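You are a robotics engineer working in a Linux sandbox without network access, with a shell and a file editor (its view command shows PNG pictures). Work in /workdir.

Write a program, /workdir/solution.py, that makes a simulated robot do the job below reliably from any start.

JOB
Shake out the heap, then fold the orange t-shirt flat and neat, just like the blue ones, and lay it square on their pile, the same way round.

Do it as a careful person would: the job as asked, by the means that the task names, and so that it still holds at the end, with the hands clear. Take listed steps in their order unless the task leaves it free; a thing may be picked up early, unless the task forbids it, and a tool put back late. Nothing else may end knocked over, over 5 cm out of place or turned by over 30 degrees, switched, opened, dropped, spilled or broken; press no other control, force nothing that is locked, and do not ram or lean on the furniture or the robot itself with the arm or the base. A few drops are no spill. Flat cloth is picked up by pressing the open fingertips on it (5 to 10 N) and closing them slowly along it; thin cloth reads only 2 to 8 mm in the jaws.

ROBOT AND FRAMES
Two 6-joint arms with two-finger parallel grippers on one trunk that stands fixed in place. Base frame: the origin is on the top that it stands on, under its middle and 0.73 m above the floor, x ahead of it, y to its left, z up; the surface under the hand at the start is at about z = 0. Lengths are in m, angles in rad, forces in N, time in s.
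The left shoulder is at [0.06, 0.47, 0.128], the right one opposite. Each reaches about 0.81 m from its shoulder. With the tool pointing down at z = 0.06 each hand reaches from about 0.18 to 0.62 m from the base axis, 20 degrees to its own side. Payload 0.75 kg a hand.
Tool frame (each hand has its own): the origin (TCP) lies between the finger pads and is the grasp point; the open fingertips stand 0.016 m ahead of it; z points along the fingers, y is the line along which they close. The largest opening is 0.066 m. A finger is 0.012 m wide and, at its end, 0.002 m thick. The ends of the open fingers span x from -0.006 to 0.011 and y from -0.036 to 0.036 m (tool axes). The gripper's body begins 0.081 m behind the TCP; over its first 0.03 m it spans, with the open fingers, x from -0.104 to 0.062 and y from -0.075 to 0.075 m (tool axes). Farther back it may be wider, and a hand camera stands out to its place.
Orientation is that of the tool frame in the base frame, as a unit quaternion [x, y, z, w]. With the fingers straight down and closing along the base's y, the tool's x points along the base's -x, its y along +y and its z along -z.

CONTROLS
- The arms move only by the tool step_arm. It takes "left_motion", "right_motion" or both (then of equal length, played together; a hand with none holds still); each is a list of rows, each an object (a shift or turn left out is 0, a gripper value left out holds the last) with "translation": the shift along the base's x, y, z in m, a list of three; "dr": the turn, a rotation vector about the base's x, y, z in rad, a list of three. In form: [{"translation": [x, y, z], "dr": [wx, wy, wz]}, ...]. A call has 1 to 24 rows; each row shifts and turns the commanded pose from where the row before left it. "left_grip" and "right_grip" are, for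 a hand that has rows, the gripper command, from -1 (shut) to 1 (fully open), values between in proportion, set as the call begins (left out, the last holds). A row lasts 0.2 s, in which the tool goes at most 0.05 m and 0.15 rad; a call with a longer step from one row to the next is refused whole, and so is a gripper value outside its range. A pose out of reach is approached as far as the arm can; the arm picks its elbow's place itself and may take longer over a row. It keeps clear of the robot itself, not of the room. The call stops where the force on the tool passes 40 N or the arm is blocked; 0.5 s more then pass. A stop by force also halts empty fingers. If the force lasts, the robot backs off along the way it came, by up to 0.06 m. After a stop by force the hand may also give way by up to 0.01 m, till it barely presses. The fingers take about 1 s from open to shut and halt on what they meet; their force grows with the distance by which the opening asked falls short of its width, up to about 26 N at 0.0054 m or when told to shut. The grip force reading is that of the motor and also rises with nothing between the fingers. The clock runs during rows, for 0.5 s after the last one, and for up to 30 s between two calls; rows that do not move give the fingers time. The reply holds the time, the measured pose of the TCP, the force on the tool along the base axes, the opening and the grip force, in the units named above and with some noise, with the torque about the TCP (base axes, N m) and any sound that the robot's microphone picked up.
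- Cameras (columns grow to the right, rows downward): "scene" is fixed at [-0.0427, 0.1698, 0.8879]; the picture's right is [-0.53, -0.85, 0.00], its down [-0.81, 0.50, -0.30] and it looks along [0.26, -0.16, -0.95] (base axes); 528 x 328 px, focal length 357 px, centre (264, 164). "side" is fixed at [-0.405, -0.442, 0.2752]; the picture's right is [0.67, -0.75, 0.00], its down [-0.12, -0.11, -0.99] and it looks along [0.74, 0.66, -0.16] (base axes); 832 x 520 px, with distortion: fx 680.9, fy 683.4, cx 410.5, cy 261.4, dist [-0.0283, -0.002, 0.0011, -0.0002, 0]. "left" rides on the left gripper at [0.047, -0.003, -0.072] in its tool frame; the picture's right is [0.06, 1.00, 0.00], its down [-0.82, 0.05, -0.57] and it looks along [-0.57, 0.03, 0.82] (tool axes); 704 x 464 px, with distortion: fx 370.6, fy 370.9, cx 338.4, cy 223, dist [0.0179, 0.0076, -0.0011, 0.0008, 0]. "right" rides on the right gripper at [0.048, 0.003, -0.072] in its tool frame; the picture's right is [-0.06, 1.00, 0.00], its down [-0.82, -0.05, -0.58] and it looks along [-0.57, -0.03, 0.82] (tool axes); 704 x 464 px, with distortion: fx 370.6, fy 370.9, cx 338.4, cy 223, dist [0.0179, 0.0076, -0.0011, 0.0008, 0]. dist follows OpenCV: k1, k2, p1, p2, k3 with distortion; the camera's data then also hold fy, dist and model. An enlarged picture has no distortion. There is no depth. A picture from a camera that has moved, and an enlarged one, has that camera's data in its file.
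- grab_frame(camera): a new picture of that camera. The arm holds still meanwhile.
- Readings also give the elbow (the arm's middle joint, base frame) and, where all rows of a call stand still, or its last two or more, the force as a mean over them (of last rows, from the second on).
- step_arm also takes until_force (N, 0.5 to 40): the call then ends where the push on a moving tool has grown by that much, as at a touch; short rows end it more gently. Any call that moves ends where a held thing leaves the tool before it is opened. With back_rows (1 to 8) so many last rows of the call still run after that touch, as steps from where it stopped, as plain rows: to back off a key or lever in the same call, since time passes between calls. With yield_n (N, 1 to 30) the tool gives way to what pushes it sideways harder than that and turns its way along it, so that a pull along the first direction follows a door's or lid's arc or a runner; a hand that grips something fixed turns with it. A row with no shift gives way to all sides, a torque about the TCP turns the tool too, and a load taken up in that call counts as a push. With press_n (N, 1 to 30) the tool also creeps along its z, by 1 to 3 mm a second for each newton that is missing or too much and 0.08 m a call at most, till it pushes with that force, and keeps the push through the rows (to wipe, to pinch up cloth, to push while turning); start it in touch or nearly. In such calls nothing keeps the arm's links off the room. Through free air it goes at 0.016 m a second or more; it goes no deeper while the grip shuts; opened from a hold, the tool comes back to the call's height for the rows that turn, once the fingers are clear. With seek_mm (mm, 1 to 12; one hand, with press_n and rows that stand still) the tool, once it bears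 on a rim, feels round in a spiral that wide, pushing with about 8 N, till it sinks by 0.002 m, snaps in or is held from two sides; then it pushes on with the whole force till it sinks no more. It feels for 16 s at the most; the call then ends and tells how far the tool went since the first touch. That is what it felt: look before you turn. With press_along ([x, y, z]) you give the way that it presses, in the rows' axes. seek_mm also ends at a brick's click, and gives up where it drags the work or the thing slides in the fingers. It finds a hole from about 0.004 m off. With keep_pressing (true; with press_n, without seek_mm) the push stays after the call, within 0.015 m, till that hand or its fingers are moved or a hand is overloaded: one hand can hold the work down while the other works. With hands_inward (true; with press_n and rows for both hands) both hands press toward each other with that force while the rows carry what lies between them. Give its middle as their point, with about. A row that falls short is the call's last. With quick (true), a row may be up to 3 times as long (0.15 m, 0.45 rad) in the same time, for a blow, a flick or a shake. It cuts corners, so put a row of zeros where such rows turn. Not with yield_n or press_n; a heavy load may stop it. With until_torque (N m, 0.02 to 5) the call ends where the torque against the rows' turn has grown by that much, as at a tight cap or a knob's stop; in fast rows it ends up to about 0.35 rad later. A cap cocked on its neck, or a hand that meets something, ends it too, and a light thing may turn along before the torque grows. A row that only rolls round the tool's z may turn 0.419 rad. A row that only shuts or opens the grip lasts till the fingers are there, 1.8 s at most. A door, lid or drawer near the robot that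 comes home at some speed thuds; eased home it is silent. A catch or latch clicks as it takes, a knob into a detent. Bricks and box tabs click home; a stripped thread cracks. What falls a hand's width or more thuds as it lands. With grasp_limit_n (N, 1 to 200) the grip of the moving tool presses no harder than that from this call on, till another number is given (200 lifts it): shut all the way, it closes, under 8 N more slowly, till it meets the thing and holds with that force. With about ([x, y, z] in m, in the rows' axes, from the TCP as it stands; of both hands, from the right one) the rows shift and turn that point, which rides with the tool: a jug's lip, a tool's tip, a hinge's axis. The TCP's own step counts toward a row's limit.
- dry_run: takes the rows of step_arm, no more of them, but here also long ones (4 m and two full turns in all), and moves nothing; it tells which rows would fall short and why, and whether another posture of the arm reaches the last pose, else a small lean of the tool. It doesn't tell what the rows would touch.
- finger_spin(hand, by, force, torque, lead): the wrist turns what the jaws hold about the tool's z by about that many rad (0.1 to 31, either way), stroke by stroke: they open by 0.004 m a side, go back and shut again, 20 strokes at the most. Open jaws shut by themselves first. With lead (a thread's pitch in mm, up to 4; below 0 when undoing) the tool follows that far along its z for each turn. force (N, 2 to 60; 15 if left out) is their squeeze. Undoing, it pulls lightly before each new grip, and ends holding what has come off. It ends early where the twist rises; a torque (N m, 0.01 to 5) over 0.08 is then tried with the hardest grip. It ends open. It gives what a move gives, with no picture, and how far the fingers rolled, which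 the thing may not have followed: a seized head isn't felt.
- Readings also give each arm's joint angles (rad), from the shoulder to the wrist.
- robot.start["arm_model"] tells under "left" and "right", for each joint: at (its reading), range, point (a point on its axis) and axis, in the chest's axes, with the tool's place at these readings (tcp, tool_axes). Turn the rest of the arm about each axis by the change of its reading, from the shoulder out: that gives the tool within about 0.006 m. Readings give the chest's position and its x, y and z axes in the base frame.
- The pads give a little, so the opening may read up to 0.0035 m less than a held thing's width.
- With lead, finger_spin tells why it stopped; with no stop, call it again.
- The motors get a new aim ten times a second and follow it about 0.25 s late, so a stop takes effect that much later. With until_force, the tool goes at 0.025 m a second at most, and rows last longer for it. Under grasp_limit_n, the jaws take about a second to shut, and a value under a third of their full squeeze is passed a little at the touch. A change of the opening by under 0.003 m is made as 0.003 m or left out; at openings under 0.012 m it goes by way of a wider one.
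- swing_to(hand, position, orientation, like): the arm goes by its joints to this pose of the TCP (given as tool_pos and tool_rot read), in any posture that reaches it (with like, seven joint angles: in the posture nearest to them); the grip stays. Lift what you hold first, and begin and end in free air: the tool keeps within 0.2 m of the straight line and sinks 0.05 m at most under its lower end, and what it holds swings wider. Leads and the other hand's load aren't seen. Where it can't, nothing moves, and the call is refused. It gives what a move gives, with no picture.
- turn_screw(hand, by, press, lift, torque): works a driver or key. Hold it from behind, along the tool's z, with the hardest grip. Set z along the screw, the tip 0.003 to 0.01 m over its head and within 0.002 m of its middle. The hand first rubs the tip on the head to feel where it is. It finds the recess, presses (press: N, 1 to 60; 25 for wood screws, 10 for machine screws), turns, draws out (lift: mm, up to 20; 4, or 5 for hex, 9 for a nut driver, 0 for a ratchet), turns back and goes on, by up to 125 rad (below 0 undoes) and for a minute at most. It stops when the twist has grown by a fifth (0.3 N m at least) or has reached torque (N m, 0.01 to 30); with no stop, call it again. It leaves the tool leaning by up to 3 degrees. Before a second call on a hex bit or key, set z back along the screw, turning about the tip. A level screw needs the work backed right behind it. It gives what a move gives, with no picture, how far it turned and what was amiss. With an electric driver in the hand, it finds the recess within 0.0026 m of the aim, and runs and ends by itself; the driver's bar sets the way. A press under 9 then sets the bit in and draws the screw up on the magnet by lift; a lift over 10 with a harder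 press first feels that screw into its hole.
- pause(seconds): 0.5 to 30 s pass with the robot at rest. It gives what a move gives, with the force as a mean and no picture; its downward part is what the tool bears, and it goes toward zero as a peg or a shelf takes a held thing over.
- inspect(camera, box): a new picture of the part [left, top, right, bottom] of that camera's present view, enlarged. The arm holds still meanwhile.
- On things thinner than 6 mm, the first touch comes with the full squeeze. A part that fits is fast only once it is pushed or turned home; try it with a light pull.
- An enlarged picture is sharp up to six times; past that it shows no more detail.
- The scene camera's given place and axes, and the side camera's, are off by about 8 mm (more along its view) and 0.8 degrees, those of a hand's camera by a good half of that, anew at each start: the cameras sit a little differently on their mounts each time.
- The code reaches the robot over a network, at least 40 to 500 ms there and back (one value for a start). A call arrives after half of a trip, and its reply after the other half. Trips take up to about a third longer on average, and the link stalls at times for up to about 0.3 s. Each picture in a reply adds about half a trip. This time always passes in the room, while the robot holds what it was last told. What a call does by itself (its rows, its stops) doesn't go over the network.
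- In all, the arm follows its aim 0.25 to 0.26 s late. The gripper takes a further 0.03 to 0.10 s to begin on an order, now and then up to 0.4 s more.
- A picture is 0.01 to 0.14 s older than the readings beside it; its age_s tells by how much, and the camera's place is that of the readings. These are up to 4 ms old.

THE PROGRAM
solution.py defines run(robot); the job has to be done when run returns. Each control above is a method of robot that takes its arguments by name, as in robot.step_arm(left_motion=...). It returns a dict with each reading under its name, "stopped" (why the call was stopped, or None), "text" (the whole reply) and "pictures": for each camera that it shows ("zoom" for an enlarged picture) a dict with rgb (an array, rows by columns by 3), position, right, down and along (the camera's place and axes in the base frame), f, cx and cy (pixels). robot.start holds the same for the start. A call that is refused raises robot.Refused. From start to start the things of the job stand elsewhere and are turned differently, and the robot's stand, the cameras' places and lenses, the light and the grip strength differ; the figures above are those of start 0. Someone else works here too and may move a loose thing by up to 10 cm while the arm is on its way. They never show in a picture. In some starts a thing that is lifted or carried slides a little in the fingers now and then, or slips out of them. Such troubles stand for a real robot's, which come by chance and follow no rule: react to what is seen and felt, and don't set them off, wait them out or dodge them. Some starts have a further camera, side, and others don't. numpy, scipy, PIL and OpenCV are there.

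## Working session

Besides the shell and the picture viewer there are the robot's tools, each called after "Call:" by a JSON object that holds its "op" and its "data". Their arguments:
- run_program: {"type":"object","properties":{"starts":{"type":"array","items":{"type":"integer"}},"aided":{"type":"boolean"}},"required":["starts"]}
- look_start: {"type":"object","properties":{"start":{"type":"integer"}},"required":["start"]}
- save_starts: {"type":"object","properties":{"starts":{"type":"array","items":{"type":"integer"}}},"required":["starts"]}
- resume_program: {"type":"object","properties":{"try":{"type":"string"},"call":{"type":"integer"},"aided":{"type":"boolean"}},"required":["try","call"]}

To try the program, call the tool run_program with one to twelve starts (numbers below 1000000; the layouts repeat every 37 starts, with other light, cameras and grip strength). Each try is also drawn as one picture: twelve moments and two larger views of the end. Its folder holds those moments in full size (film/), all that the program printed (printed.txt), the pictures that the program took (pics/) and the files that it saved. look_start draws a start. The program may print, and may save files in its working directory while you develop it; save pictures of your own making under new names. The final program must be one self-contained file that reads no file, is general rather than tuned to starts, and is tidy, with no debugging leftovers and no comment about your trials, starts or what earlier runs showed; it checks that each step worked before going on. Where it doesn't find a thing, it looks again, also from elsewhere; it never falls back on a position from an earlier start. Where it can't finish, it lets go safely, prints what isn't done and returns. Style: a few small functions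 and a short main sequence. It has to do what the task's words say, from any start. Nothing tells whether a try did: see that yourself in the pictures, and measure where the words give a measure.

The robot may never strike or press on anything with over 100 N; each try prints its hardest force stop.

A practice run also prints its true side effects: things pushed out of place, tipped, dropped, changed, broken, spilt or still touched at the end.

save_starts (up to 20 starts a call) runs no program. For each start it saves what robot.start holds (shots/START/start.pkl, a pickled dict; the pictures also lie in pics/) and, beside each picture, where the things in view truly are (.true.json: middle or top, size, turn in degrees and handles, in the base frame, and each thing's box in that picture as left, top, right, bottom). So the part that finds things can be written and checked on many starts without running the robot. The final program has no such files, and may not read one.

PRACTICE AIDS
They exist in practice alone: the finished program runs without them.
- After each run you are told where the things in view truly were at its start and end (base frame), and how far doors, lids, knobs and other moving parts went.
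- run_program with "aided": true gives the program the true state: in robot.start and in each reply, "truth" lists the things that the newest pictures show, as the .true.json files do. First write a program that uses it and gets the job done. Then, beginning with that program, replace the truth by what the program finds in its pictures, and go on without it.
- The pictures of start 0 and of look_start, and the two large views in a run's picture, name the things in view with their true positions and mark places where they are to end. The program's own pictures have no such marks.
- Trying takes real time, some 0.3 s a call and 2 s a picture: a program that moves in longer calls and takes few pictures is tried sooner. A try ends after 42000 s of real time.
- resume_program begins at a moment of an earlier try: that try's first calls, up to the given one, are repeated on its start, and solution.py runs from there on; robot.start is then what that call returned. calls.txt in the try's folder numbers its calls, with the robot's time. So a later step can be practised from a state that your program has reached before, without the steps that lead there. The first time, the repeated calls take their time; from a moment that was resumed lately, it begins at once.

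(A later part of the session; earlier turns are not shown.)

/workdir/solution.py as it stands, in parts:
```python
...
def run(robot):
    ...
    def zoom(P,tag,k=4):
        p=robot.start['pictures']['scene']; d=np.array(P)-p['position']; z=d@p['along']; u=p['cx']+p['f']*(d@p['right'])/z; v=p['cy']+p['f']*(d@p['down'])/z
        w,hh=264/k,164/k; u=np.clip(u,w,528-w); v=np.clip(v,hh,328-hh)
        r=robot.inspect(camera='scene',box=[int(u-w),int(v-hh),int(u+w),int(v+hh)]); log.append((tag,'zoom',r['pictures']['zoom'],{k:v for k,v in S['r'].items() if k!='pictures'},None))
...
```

```bash
cd /workdir; grep -h begin runs/005*/printed.txt; cut -c1-230 runs/005_start3/printed.txt | head -36; grep -h "force on the tool passed" runs/005_start0/printed.txt | cut -c1-250
```

```text
begin 1798953090.1289158
begin 1798953086.7709537
begin 1798953085.5889716
begin 1798953090.6008933
begin 1798953090.2740915
begin 1798953089.846864
begin 1798953090.2740915
mv left t 0.8 aim [0.3903 0.3633 0.2251] err [-1.2  0.5 -0.8] [0.  0.3 0.1] z 0.2243 F [-4.9, 1.1, -3.9] gap 0.066 None wall 0.8
mv left t 1.7 aim [0.3903 0.3633 0.2271] err [-0.8  0.4 -2.5] [0.  0.2 0.1] z 0.2246 F [-5.6, 1.4, -4.6] gap 0.066 None wall 1.6
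mv left t 2.5 aim [0.3903 0.3633 0.2291] err [-1.   0.5 -3.3] [0.  0.3 0.1] z 0.2258 F [-5.2, 1.0, -5.1] gap 0.066 None wall 2.4
mv left t 3.4 aim [0.3903 0.3633 0.2311] err [-1.1  0.5 -3.6] [0.  0.3 0.1] z 0.2275 F [-3.8, 1.1, -6.0] gap 0.066 None wall 3.2
mv left t 4.3 aim [0.3903 0.3633 0.2331] err [-0.7  0.2 -3.4] [0.  0.1 0.1] z 0.2297 F [-5.3, 1.8, -5.8] gap 0.066 None wall 4.0
mv left t 5.1 aim [0.3903 0.3633 0.2351] err [-1.   0.3 -4.3] [0.  0.3 0.1] z 0.2308 F [-4.8, 0.8, -5.9] gap 0.066 None wall 4.8
mv left t 6.6 aim [0.3  0.5  0.25] err [6.  2.  0.8] [-0.3  0.1  0.1] z 0.2508 F [8.3, 0.8, 3.6] gap 0.066 None wall 6.5
mv right t 9.6 aim [ 0.3  -0.5   0.25] err [1.3 0.5 3.1] [1.1 0.3 0.2] z 0.2531 F [-3.4, 1.5, -6.5] gap 0.066 None wall 9.4
mv left t 12.4 aim [0.36 0.3  0.3 ] err [0.8 4.4 1. ] [-0.6 -0.1  0.4] z 0.301 F [-7.5, 4.6, -6.5] gap 0.066 None wall 13.2
mv left t 13.8 aim [0.42 0.25 0.25] err [0.5 1.9 2.1] [-0.3 -0.   0.1] z 0.2521 F [-11.9, 8.5, -7.9] gap 0.066 None wall 15.4
mv left t 15.9 aim [0.2  0.25 0.3 ] err [ 1.2 -6.2  1.6] [0.2 0.9 0.1] z 0.3016 F [5.1, -6.2, 6.2] gap 0.066 None wall 18.1
mv left t 19.0 aim [0.3  0.15 0.3 ] err [-0.1 -0.1  1.1] [ 0.6 -0.4 -0.5] z 0.3011 F [-7.6, 9.1, -8.9] gap 0.066 None wall 21.7
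mv left t 24.3 aim [0.3  0.15 0.3 ] err [-0.4  0.   1. ] [0.4 1.4 0.6] z 0.301 F [-3.3, 3.9, -1.7] gap 0.066 None wall 27.4
mv left t 27.4 aim [0.2  0.25 0.2 ] err [ 1.  -1.1  0.1] [ 0.5  1.1 -0.3] z 0.2001 F [6.8, -6.9, 2.4] gap 0.04 None wall 31.3
mv left t 28.8 aim [0.2  0.25 0.04] err [-0.2  2.5  7.1] [-0.8  0.   0.1] z 0.0471 F [1.6, -0.7, 4.1] gap 0.04 None wall 32.8
mv left t 31.4 aim [ 0.2   0.25 -0.01] err [-0.3  0.5 26.4] [-0.8 -0.1 -0.5] z 0.0164 F [1.1, 1.2, 4.4] gap 0.0398 stopped in row 4 (left hand): the force on the tool changed by as much as was asked; the commanded pose now lies on
time_s: 31.4 stopped in row 4 (left hand): the force on the tool changed by as much as was asked; the commanded pose now lies on the row's line, as far along as the tool got
mv left t 33.0 aim [ 0.2   0.25 -0.01] err [-0.3  0.6 26.4] [-1.  -0.1 -0.5] z 0.0164 F [0.0, 2.6, 15.1] gap 0.0399 None wall 38.9
['time_s: 33.0', "left joints allow a turn about the tool's z of: [2.967, -2.967]"]
mv left t 34.7 aim [ 0.2   0.25 -0.01] err [-1.3  0.1 26.5] [-1.1 -0.1 -0.1] z 0.0165 F [-1.5, -0.2, 10.0] gap 0.0 None wall 41.2
mv left t 36.8 aim [0.2  0.25 0.2 ] err [-2.2 -1.6 15. ] [0.6 1.  0. ] z 0.215 F [1.8, -0.9, -4.8] gap 0.0 None wall 44.3
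mv left t 39.2 aim [0.13 0.13 0.2 ] err [ 0.6  3.1 22.2] [ 0.4 -0.7 -0.2] z 0.2222 F [-1.0, 9.3, -4.3] gap 0.04 None wall 47.2
mv left t 40.7 aim [0.13 0.13 0.04] err [-3.9  2.2 27. ] [-0.1 -0.8  0.1] z 0.067 F [1.1, -1.0, 3.2] gap 0.04 None wall 48.7
mv left t 44.0 aim [ 0.13  0.13 -0.01] err [-1.9  1.4 27.5] [-0.2 -0.9 -0. ] z 0.0175 F [0.0, 0.8, 5.0] gap 0.0395 stopped in row 5 (left hand): the force on the tool changed by as much as was asked; the commanded pose now lies on
time_s: 44.0 stopped in row 5 (left hand): the force on the tool changed by as much as was asked; the commanded pose now lies on the row's line, as far along as the tool got
mv left t 45.6 aim [ 0.13  0.13 -0.01] err [-2.2  0.9 27.5] [-0.4 -0.9 -0. ] z 0.0175 F [-0.6, 3.8, 19.7] gap 0.0382 None wall 54.8
['time_s: 45.6', "left joints allow a turn about the tool's z of: [4.538, -1.396]"]
mv left t 47.1 aim [ 0.13  0.13 -0.01] err [-1.7 -2.8 27. ] [-1.4 -0.9 -0. ] z 0.017 F [-1.1, -1.4, 5.7] gap 0.0 None wall 56.5
mv left t 49.2 aim [0.13 0.13 0.2 ] err [-3.1 -2.4 10.3] [ 1.1 -0.5  0.1] z 0.2103 F [0.4, -0.8, -5.3] gap 0.0 None wall 59.7
mv left t 52.1 aim [0.15 0.15 0.2 ] err [-2.2 -3.3 17.6] [ 0.3  1.2 -0.3] z 0.2176 F [0.9, -8.4, 2.6] gap 0.04 None wall 62.5
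mv left t 53.6 aim [0.15 0.15 0.04] err [-2.9  1.1 25.5] [-0.9  0.8 -0.3] z 0.0655 F [0.2, -0.1, 6.1] gap 0.04 None wall 64.0
mv left t 56.3 aim [ 0.15  0.15 -0.01] err [-4.  -1.4 35.3] [-0.6  0.7 -0.5] z 0.0253 F [1.7, 0.5, 3.0] gap 0.04 None wall 67.6
time_s: 56.3 None
mv left t 58.0 aim [ 0.15  0.15 -0.01] err [-3.6 -2.  30.4] [-0.6  0.2 -0.2] z 0.0204 F [2.0, 23.7, 30.6] gap 0.0399 None wall 70.3
['time_s: 58.0', "left joints allow a turn about the tool's z of: [0.698, -6.109]"]
mv left t 59.0 aim [ 0.13  0.13 -0.01] err [ 0.5  3.2 26. ] [ 0.3 -1.5 -0.7] z 0.016 F [0.0, -5.0, 1.9] gap 0.0167 stopped in row 1 (left hand): the force on the tool passed its limit at 40 N (the readings are from after the stop); the commanded pose
```

```bash
cd /workdir; cat > dev/viz.py <<'E'
import numpy as np, cv2, pickle, json, glob, os
np.set_printoptions(precision=4,suppress=True,linewidth=160)
def project(p,P):
    d=np.asarray(P,float)-p['position']; z=np.maximum(d@p['along'],1e-3); x=d@p['right']/z; y=d@p['down']/z
    if 'dist' in p:
        k1,k2,p1,p2,k3=p['dist']; r=np.minimum(x*x+y*y,4); k=1+r*(k1+r*(k2+r*k3))
        x,y=x*k+2*p1*x*y+p2*(r+2*x*x),y*k+p1*(r+2*y*y)+2*p2*x*y
    return np.stack([p['cx']+p['f']*x,p['cy']+p.get('fy',p['f'])*y],-1)
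def top(p,z=0,x=(0.75,-0.15),y=(0.55,-0.5),res=0.0015):
    X,Y=np.meshgrid(np.arange(x[0],x[1],-res),np.arange(y[0],y[1],-res),indexing='ij')
    uv=project(p,np.stack([X,Y,0*X+z],-1)).astype('f4')-0.5
    return cv2.remap(np.ascontiguousarray(p['rgb'][:,:,::-1]),uv[...,0],uv[...,1],cv2.INTER_LINEAR)
def load(path):
    p={k:(np.array(v) if isinstance(v,list) else v) for k,v in json.load(open(path[:-4]+'.json')).items()}
    p['rgb']=cv2.imread(path)[:,:,::-1].copy(); return p
def sheet(ims,cols,out='pics/m0.png',size=None,labels=None):
    size=size or ims[0].shape[1::-1]
    ims=[cv2.resize(i if i.ndim==3 else cv2.cvtColor(i,cv2.COLOR_GRAY2BGR),size,interpolation=cv2.INTER_AREA) for i in ims]
    for i,l in zip(ims,labels or []): cv2.putText(i,str(l),(4,16),0,0.5,(0,0,0),3); cv2.putText(i,str(l),(4,16),0,0.5,(0,255,255),1)
    ims+= [0*ims[0]]*(-len(ims)%cols)
    cv2.imwrite(out,np.vstack([np.hstack(ims[i:i+cols]) for i in range(0,len(ims),cols)]))
E
cat > /tmp/a.py <<'E'
import sys; sys.path.insert(0,'dev')
from viz import *
L=pickle.load(open('runs/005_start3/log.pkl','rb'))
print([(l[0],l[1]) for l in L])
sheet([top(l[2]) for l in L[:10]]+[top(l[2]) for l in L if l[0]=='look' and l[1]=='right'],4,size=(490,420))
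E
python3 /tmp/a.py
```

```text
[('clear', 'scene'), ('clear', 'zoom'), ('clear', 'zoom'), ('clear', 'zoom'), ('clear', 'zoom'), ('look', 'left'), ('look', 'left'), ('look', 'left'), ('look', 'left'), ('look', 'left'), ('near', 'left'), ('touch', 'zoom'), ('shut', 'zoom'), ('shut', 'left'), ('near', 'left'), ('touch', 'zoom'), ('shut', 'zoom'), ('shut', 'left'), ('near', 'left'), ('touch', 'zoom'), ('shut', 'zoom'), ('shut', 'left'), ('look', 'right'), ('look', 'right'), ('near', 'right'), ('touch', 'zoom'), ('shut', 'zoom'), ('shut', 'right')]
```

View /workdir/pics/m0.png

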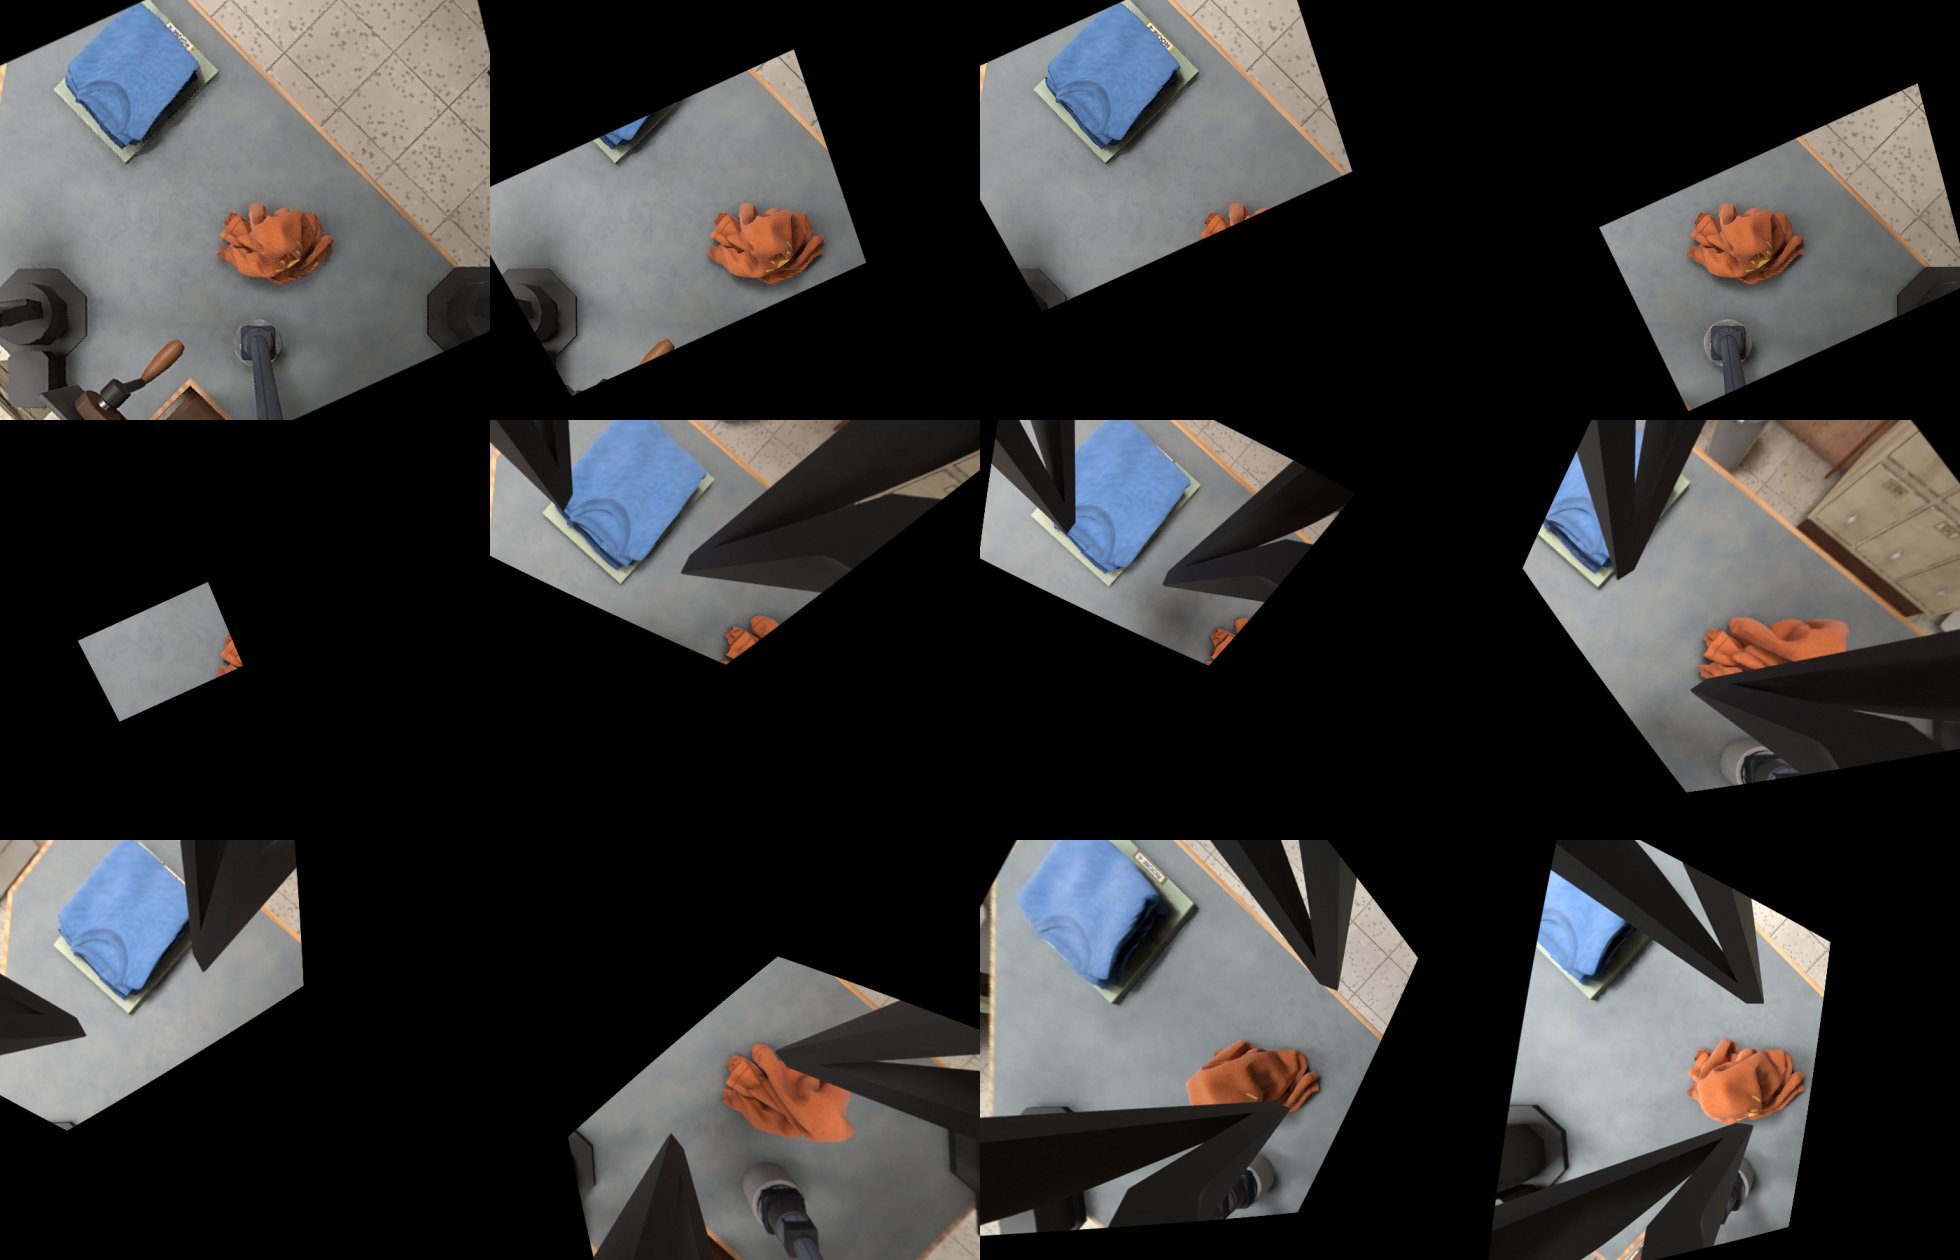

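```bash
cd /workdir; cat > /tmp/a.py <<'E'
import sys; sys.path.insert(0,'dev')
from viz import *
def hp(im):
    g=np.log(im.astype('f4').mean(2)+5)
    d=cv2.GaussianBlur(g,(0,0),1.5)-cv2.GaussianBlur(g,(0,0),8)
    return np.clip(128+d*3500,0,255).astype('u1')
ims=[]
for s in (3,12,26):
    L=pickle.load(open(f'runs/005_start{s}/log.pkl','rb'))
    ims+=[hp(top(L[i][2],x=(0.55,-0.05),y=(0.45,-0.15))) for i in (0,1,5,7,23)]
sheet(ims,5,size=(340,340))
E
python3 /tmp/a.py
```

```text
(no output)
```

View /workdir/pics/m0.png

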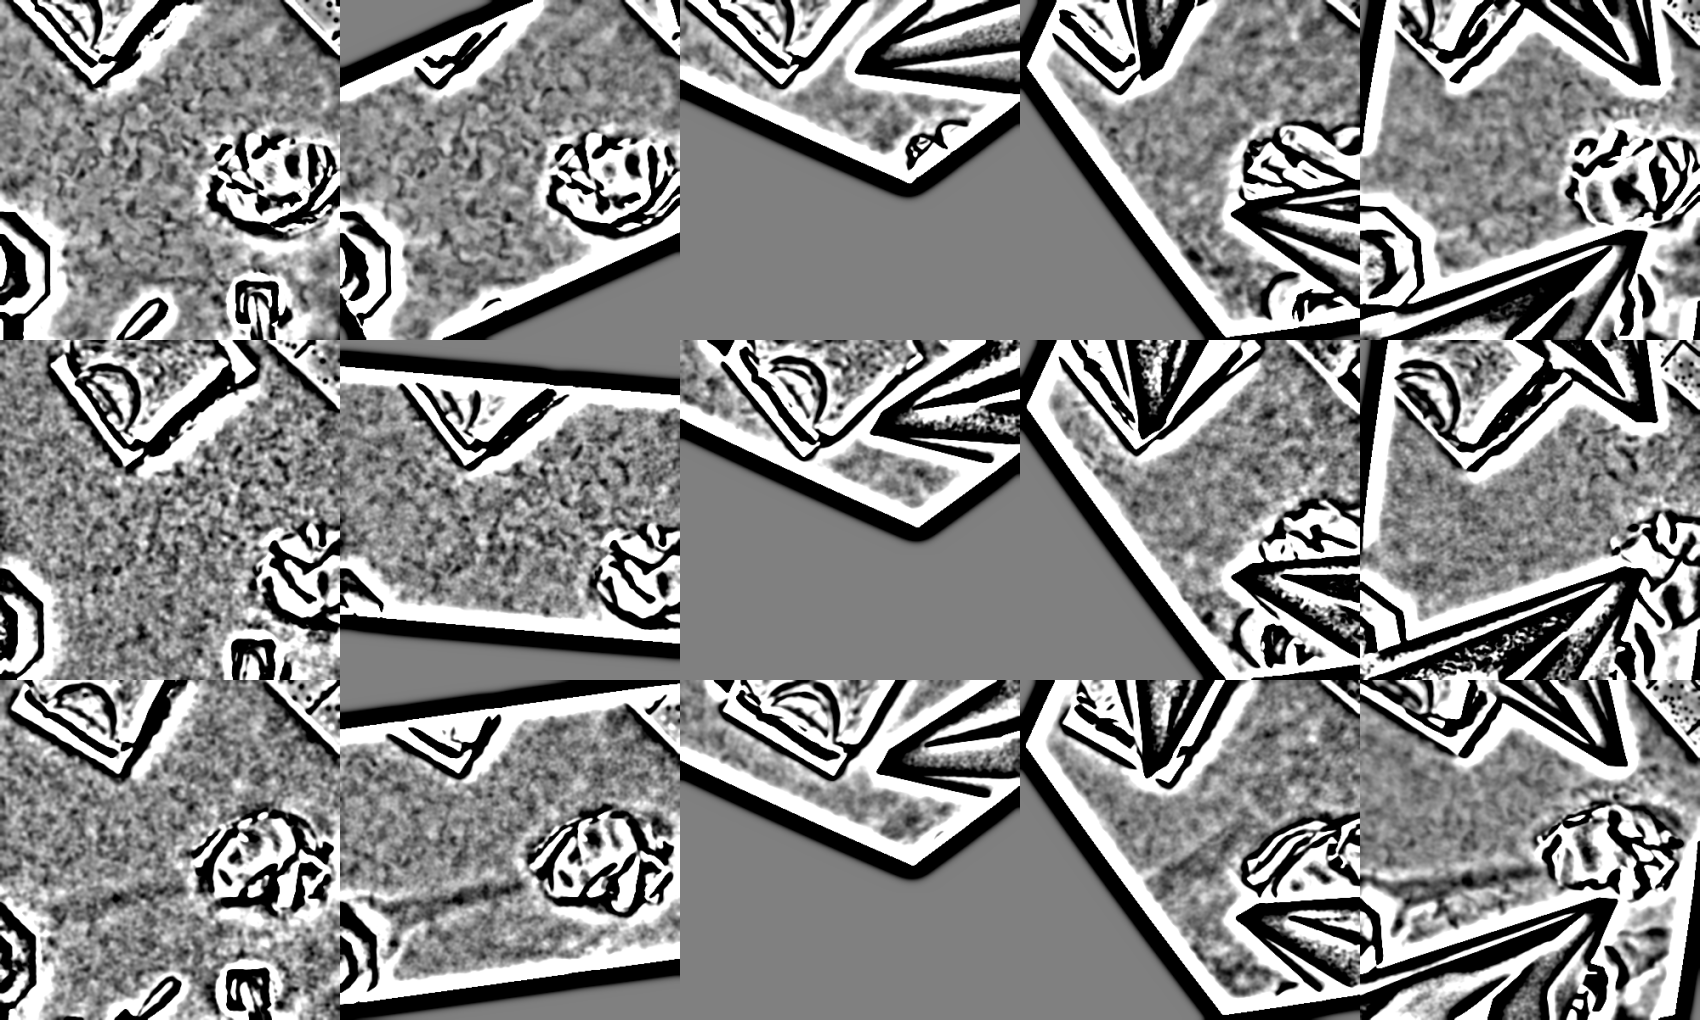

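```bash
cd /workdir; cat > /tmp/a.py <<'E'
import sys; sys.path.insert(0,'dev')
from viz import *
from scipy.spatial.transform import Rotation as Rot
ims=[]
for s in (0,3,5,12,16,26):
    L=pickle.load(open(f'runs/005_start{s}/log.pkl','rb'))
    for i,h in ((12,'left'),(20,'left'),(26,'right'),(13,'left'),(27,'right')):
        p=L[i][2]; r=L[i][3]; tip=np.array(r[h+'_tool_pos'])+Rot.from_quat(r[h+'_tool_rot']).apply([0.002,0,0.016])
        im=p['rgb'][:,:,::-1].copy(); im=(255*(im/255)**0.6).astype('u1')
        uv=project(p,[tip,tip+[0.01,0,0],tip+[0,0.01,0]]).astype(int)
        cv2.line(im,uv[0],uv[1],(0,0,255),2); cv2.line(im,uv[0],uv[2],(0,255,0),2); ims.append(im)
sheet(ims,5,size=(330,205))
E
python3 /tmp/a.py
```

```text
(no output)
```

View /workdir/pics/m0.png

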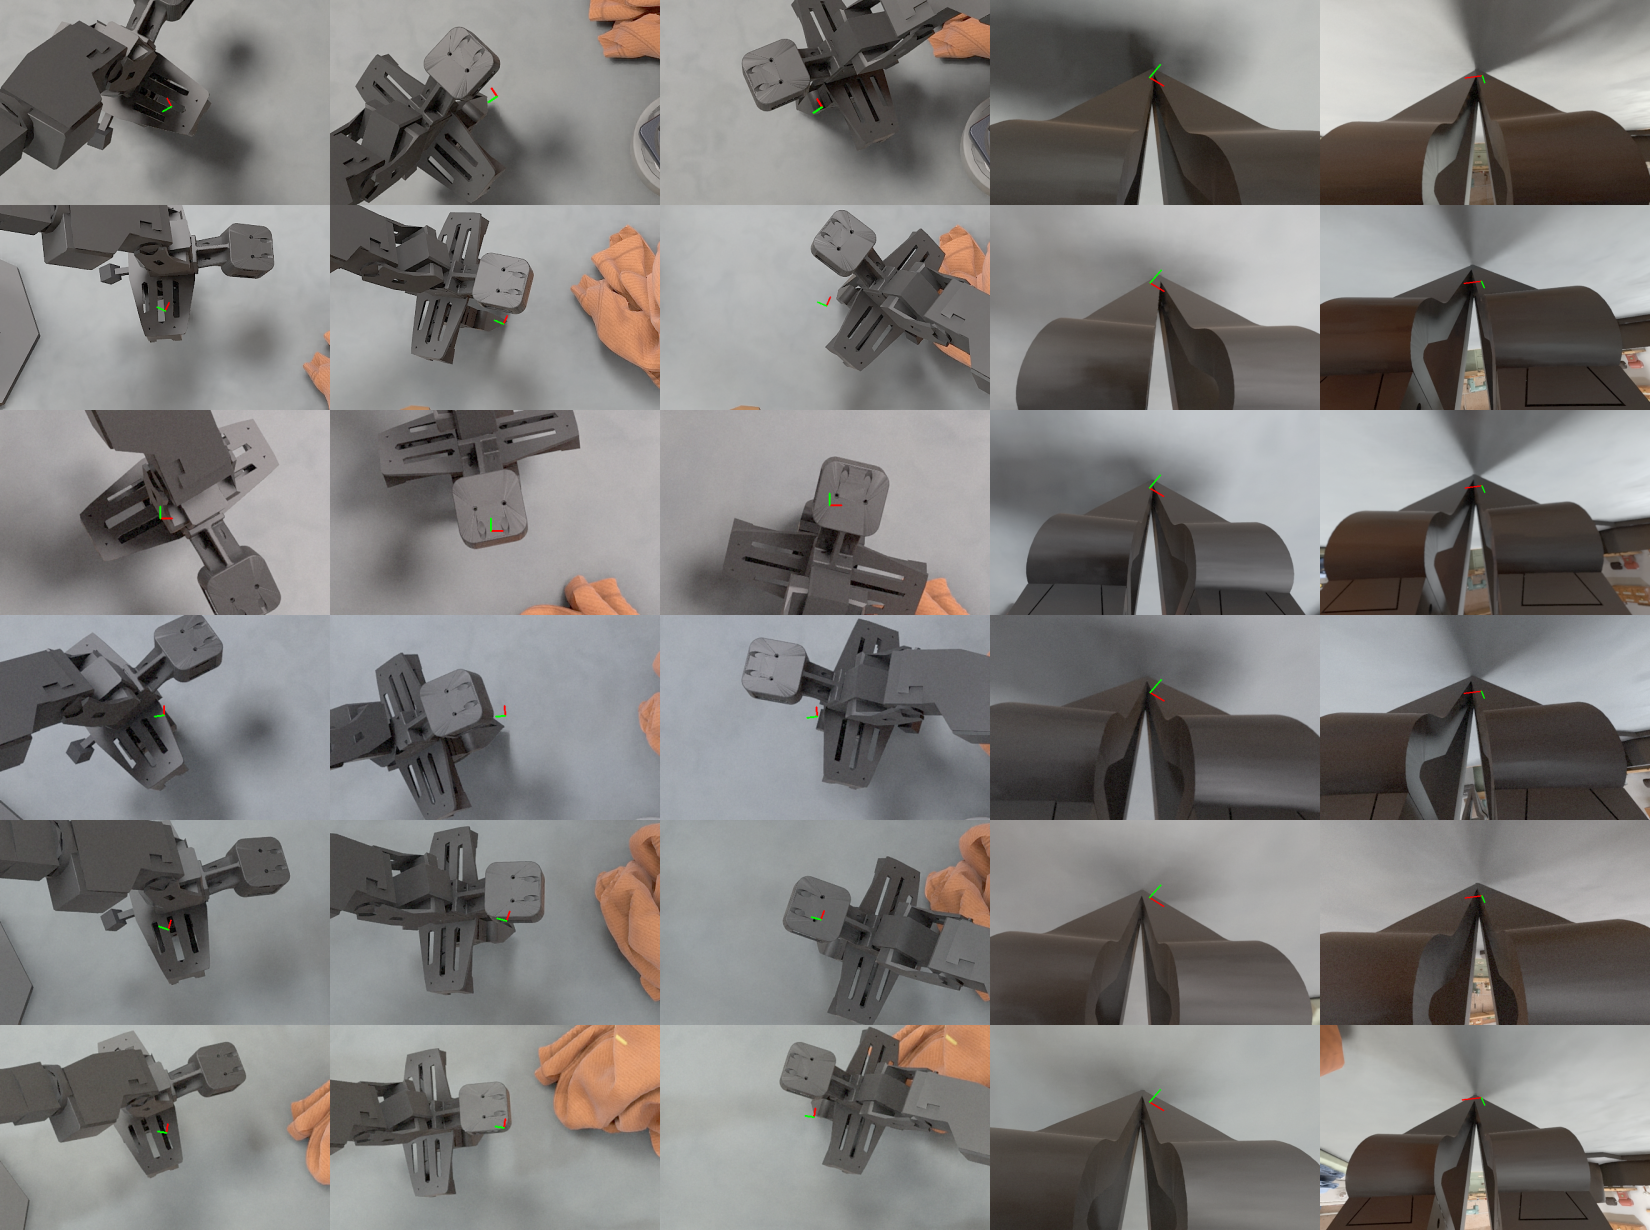

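```bash
cd /workdir; cat > dev/core.py <<'E'
import cv2
import numpy as np
from scipy import ndimage
from scipy.spatial.transform import Rotation

HANDS = ("left", "right")
OTHER = {"left": "right", "right": "left"}
SIDE = {"left": 1.0, "right": -1.0}
SHOULDER = {h: np.array([0.06, 0.47 * SIDE[h], 0.128]) for h in HANDS}
WRIST_REACH, HAND_LENGTH, TIP, FULL_GAP = 0.575, 0.2, 0.016, 0.066


def unit(v):
    return np.asarray(v, float) / max(np.linalg.norm(v), 1e-9)


def at(xy, z):
    return np.array([xy[0], xy[1], z])


def bearing(hand, p):
    return np.arctan2(p[1] - SHOULDER[hand][1], p[0] - SHOULDER[hand][0])


def lean_needed(hand, p):
    d = np.asarray(p) - SHOULDER[hand]
    leans = np.linspace(0, 1.9, 191)
    wrist = np.hypot(np.hypot(*d[:2]) - HAND_LENGTH * np.sin(leans), d[2] + HAND_LENGTH * np.cos(leans))
    return leans[np.argmax(wrist <= max(WRIST_REACH, wrist.min()))]


def attitude(hand, p, yaw, lean):
    b = bearing(hand, p)
    tip_out = Rotation.from_rotvec(lean * np.array([np.sin(b), -np.cos(b), 0]))
    return tip_out * Rotation.from_euler("ZY", [yaw, np.pi])


def pose(hand, p, yaw=None, lean=0.0):
    return np.array([*p, bearing(hand, p) if yaw is None else yaw, lean if lean < 0 else max(lean, lean_needed(hand, p))])


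class Arms:
    def __init__(self, robot):
        self.robot, self.now = robot, robot.start
        self.aim = {h: self.measured(h) for h in HANDS}
        self.pose = {}
        for h in HANDS:
            p, r = self.aim[h]
            b = bearing(h, p)
            z = r.apply([0, 0, 1])
            lean = np.arctan2(z[0] * np.cos(b) + z[1] * np.sin(b), -z[2])
            turn = (attitude(h, p, b, lean).inv() * r).as_rotvec()[2]
            self.pose[h] = np.array([*p, b - turn, lean])

    def measured(self, hand):
        return np.array(self.now[hand + "_tool_pos"]), Rotation.from_quat(self.now[hand + "_tool_rot"])

    def gap(self, hand):
        return self.now[hand + "_finger_gap"]

    def call(self, rows, gaps=None, **options):
        args = {h + "_motion": r for h, r in rows.items()}
        args.update({h + "_grip": 2 * g / FULL_GAP - 1 for h, g in (gaps or {}).items()})
        self.now = self.robot.step_arm(**args, **options)
        if self.now["stopped"] or "press_n" in options or "out of reach" in self.now["text"]:
            self.aim.update({h: self.measured(h) for h in rows})
        return not self.now["stopped"]

    def row(self, hand, aim, to):
        p, r = to[:3], attitude(hand, to[:3], to[3], to[4])
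        return {"translation": (p - aim[0]).tolist(), "dr": (r * aim[1].inv()).as_rotvec().tolist()}, (p, r)

    def leg(self, ends, step, turn):
        for n in range(1, 200):
            rows, aims = {h: [] for h in ends}, dict(self.aim)
            for h, end in ends.items():
                for k in range(1, n + 1):
                    row, aims[h] = self.row(h, aims[h], self.pose[h] + (end - self.pose[h]) * k / n)
                    rows[h].append(row)
            if all(np.linalg.norm(r["translation"]) <= (step if i else max(step, 0.049)) and np.linalg.norm(r["dr"]) <= turn for h in ends for i, r in enumerate(rows[h])) and all(np.linalg.norm(e[:3] - self.pose[h][:3]) <= n * step for h, e in ends.items()):
                break
        self.aim = aims
        self.pose.update(ends)
        return rows

    def go(self, paths, gaps=None, step=0.049, **options):
        count = max(len(p) for p in paths.values())
        rows = {h: [] for h in paths}
        for i in range(count):
            ends = {h: p[min(i, len(p) - 1)] for h, p in paths.items()}
            for h, part in self.leg(ends, step, 0.44 if options.get("quick") else 0.148).items():
                rows[h] += part
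        for i in range(0, len(rows[h]), 24):
            if not self.call({h: r[i:i + 24] for h, r in rows.items()}, gaps, **options):
                for h in rows:
                    self.pose[h] = np.array([*self.aim[h][0], *self.pose[h][3:]])
                return False
        return True

    def stay(self, hands, count, gaps=None, **options):
        return self.call({h: [{"translation": [0, 0, 0]}] * count for h in hands}, gaps, **options)

    def pinch(self, spots, gap=0.04, force=4, above=0.09, z=0.0):
        self.go({h: [pose(h, at(p, z + above), yaw), pose(h, at(p, z + TIP + 0.014), yaw)] for h, (p, yaw) in spots.items()}, {h: gap for h in spots})
        self.stay(spots, 6, press_n=force, press_along=[0, 0, -1])
        self.stay(spots, 1, {h: 0 for h in spots}, press_n=force, press_along=[0, 0, -1])
        for h in spots:
            self.pose[h][:3] = self.aim[h][0]
        return all(self.gap(h) > 0.001 for h in spots)


def project(pic, points):
    d = np.asarray(points, float) - pic["position"]
    depth = np.maximum(d @ pic["along"], 1e-3)
    x, y = d @ pic["right"] / depth, d @ pic["down"] / depth
    k1, k2, p1, p2, k3 = pic.get("dist", np.zeros(5))
    r = np.minimum(x * x + y * y, 4)
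    k = 1 + r * (k1 + r * (k2 + r * k3))
    x, y = x * k + 2 * p1 * x * y + p2 * (r + 2 * x * x), y * k + p1 * (r + 2 * y * y) + 2 * p2 * x * y
    return np.stack([pic["cx"] + pic["f"] * x, pic["cy"] + pic.get("fy", pic["f"]) * y], -1)


CELL = 0.002
GRID = np.stack(np.meshgrid(np.arange(0.8, -0.2, -CELL), np.arange(0.6, -0.5, -CELL), indexing="ij"), -1)


def top_view(pic, z=0.005):
    uv = project(pic, np.dstack([GRID, np.full(GRID.shape[:2], z)])).astype(np.float32) - 0.5
    return cv2.remap(np.ascontiguousarray(pic["rgb"]), uv[..., 0], uv[..., 1], cv2.INTER_LINEAR)


def orange(rgb):
    r, g, b = cv2.GaussianBlur(rgb, (0, 0), 0.7).astype(np.float32).transpose(2, 0, 1)
    return (r > 1.6 * g) & (r > 2.1 * b) & (r > 35)


def largest(mask):
    labels, count = ndimage.label(ndimage.binary_opening(mask, iterations=2))
    if not count:
        return labels > 0
    return ndimage.binary_fill_holes(labels == 1 + np.argmax(np.bincount(labels.ravel())[1:]))
E
cat > dev/spy.py <<'E'
"""Development wrapper: logs each call to log.txt instead of printing."""
import time, json, numpy as np
class Spy:
    def __init__(s, robot):
        s.r=robot; s.start=robot.start; s.Refused=robot.Refused; s.f=open('log.txt','w',buffering=1); s.n=0; s.t0=time.time(); s.truth=None; s.last=robot.start
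        s.see(robot.start)
    def see(s,r):
        for t in r.get('truth') or []:
            if 'orange' in t['name']:
                s.truth=t; s.note('   TRUTH',json.dumps({k:t[k] for k in t if k not in('name','box')}))
    def note(s,*a): print(*a,file=s.f)
    def __getattr__(s,name):
        fn=getattr(s.r,name)
        def w(**k):
            r=fn(**k); s.n+=1
            d={a:(len(b) if a.endswith('motion') else (round(b,2) if isinstance(b,float) else b)) for a,b in k.items() if a!='press_along'}
            m=f"{s.n} {name} {' '.join(f'{a}={b}' for a,b in d.items())} w={time.time()-s.t0:.0f}".replace('_motion','')
            if 'left_tool_pos' in r:
                s.last=r; m+=f" t={r['time_s']}"
                for h in ('left','right'):
                    if h+'_motion' in k: m+=f" {h[0].upper()}{r[h+'_tool_pos']} F{r[h+'_ft_force']} g={r[h+'_finger_gap']}"
                x=[l for l in r['text'].split('\n') if not l.startswith(('left_','right_','chest','time_s','stops so')) and 'joints allow' not in l]
                if x: m+=' !! '+' | '.join(x)[:260]
            s.note(m); s.see(r); return r
        return w
E
cat > solution.py <<'E'
import sys; sys.path.insert(0,'/workdir/dev')
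from core import *
from spy import Spy
def look(robot):
    return largest(orange(top_view(robot.grab_frame(camera='scene')['pictures']['scene'])) & (GRID[...,0]>-0.03))
def run(robot):
    robot=Spy(robot); A=Arms(robot)
    park={h:pose(h,[0.28,0.36*SIDE[h],0.25]) for h in HANDS}
    A.go({h:[park[h]] for h in HANDS})
    c=GRID[look(robot)].mean(0); robot.note('heap',c)
    h='right'
    A.go({h:[pose(h,at(c,0.17)),pose(h,at(c,0.05))]},{h:0.05})
    A.stay([h],1,{h:0})
    for k in range(3):
        s=SIDE[h]; o=OTHER[h]; L=0.36 if k==0 else 0.58
        A.go({h:[pose(h,[0.2,0.1*s,0.45]),pose(h,[0.19,-0.03*s,L+0.08])],o:[park[o]]},step=0.07,quick=True)
        robot.grab_frame(camera='side')
        A.go({h:[pose(h,[0.19,-0.03*s,L]),pose(h,[0.2,0.25*s,L-0.27])]})
        P=GRID[look(robot)]; d=-s*P[:,1]; tip=P[d>d.max()-0.004].mean(0); near=P[np.linalg.norm(P-tip,axis=1)<0.05].mean(0)
        g=tip+0.02*unit(near-tip); robot.note('tip',tip,g)
        ok=A.pinch({o:(g,None)},gap=0.05)
        robot.grab_frame(camera='side')
        if k<2:
            A.stay([h],1,{h:0.066}); h=o
    A.go({h:[pose(h,[0.24,0.2*SIDE[h],0.45]),pose(h,[0.24,0.25*SIDE[h],0.48])] for h in HANDS})
    robot.grab_frame(camera='side'); look(robot)
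    A.go({h:[pose(h,[0.24,0.33*SIDE[h],0.48])] for h in HANDS},step=0.01,until_force=8)
    robot.grab_frame(camera='side'); look(robot)
    w=A.pose['left'][1]-0.015
    A.go({h:[pose(h,[0.35,w*SIDE[h],0.4]),pose(h,[0.14,w*SIDE[h],0.05])] for h in HANDS})
    robot.grab_frame(camera='side'); look(robot)
E
```

```text
(no output)
```

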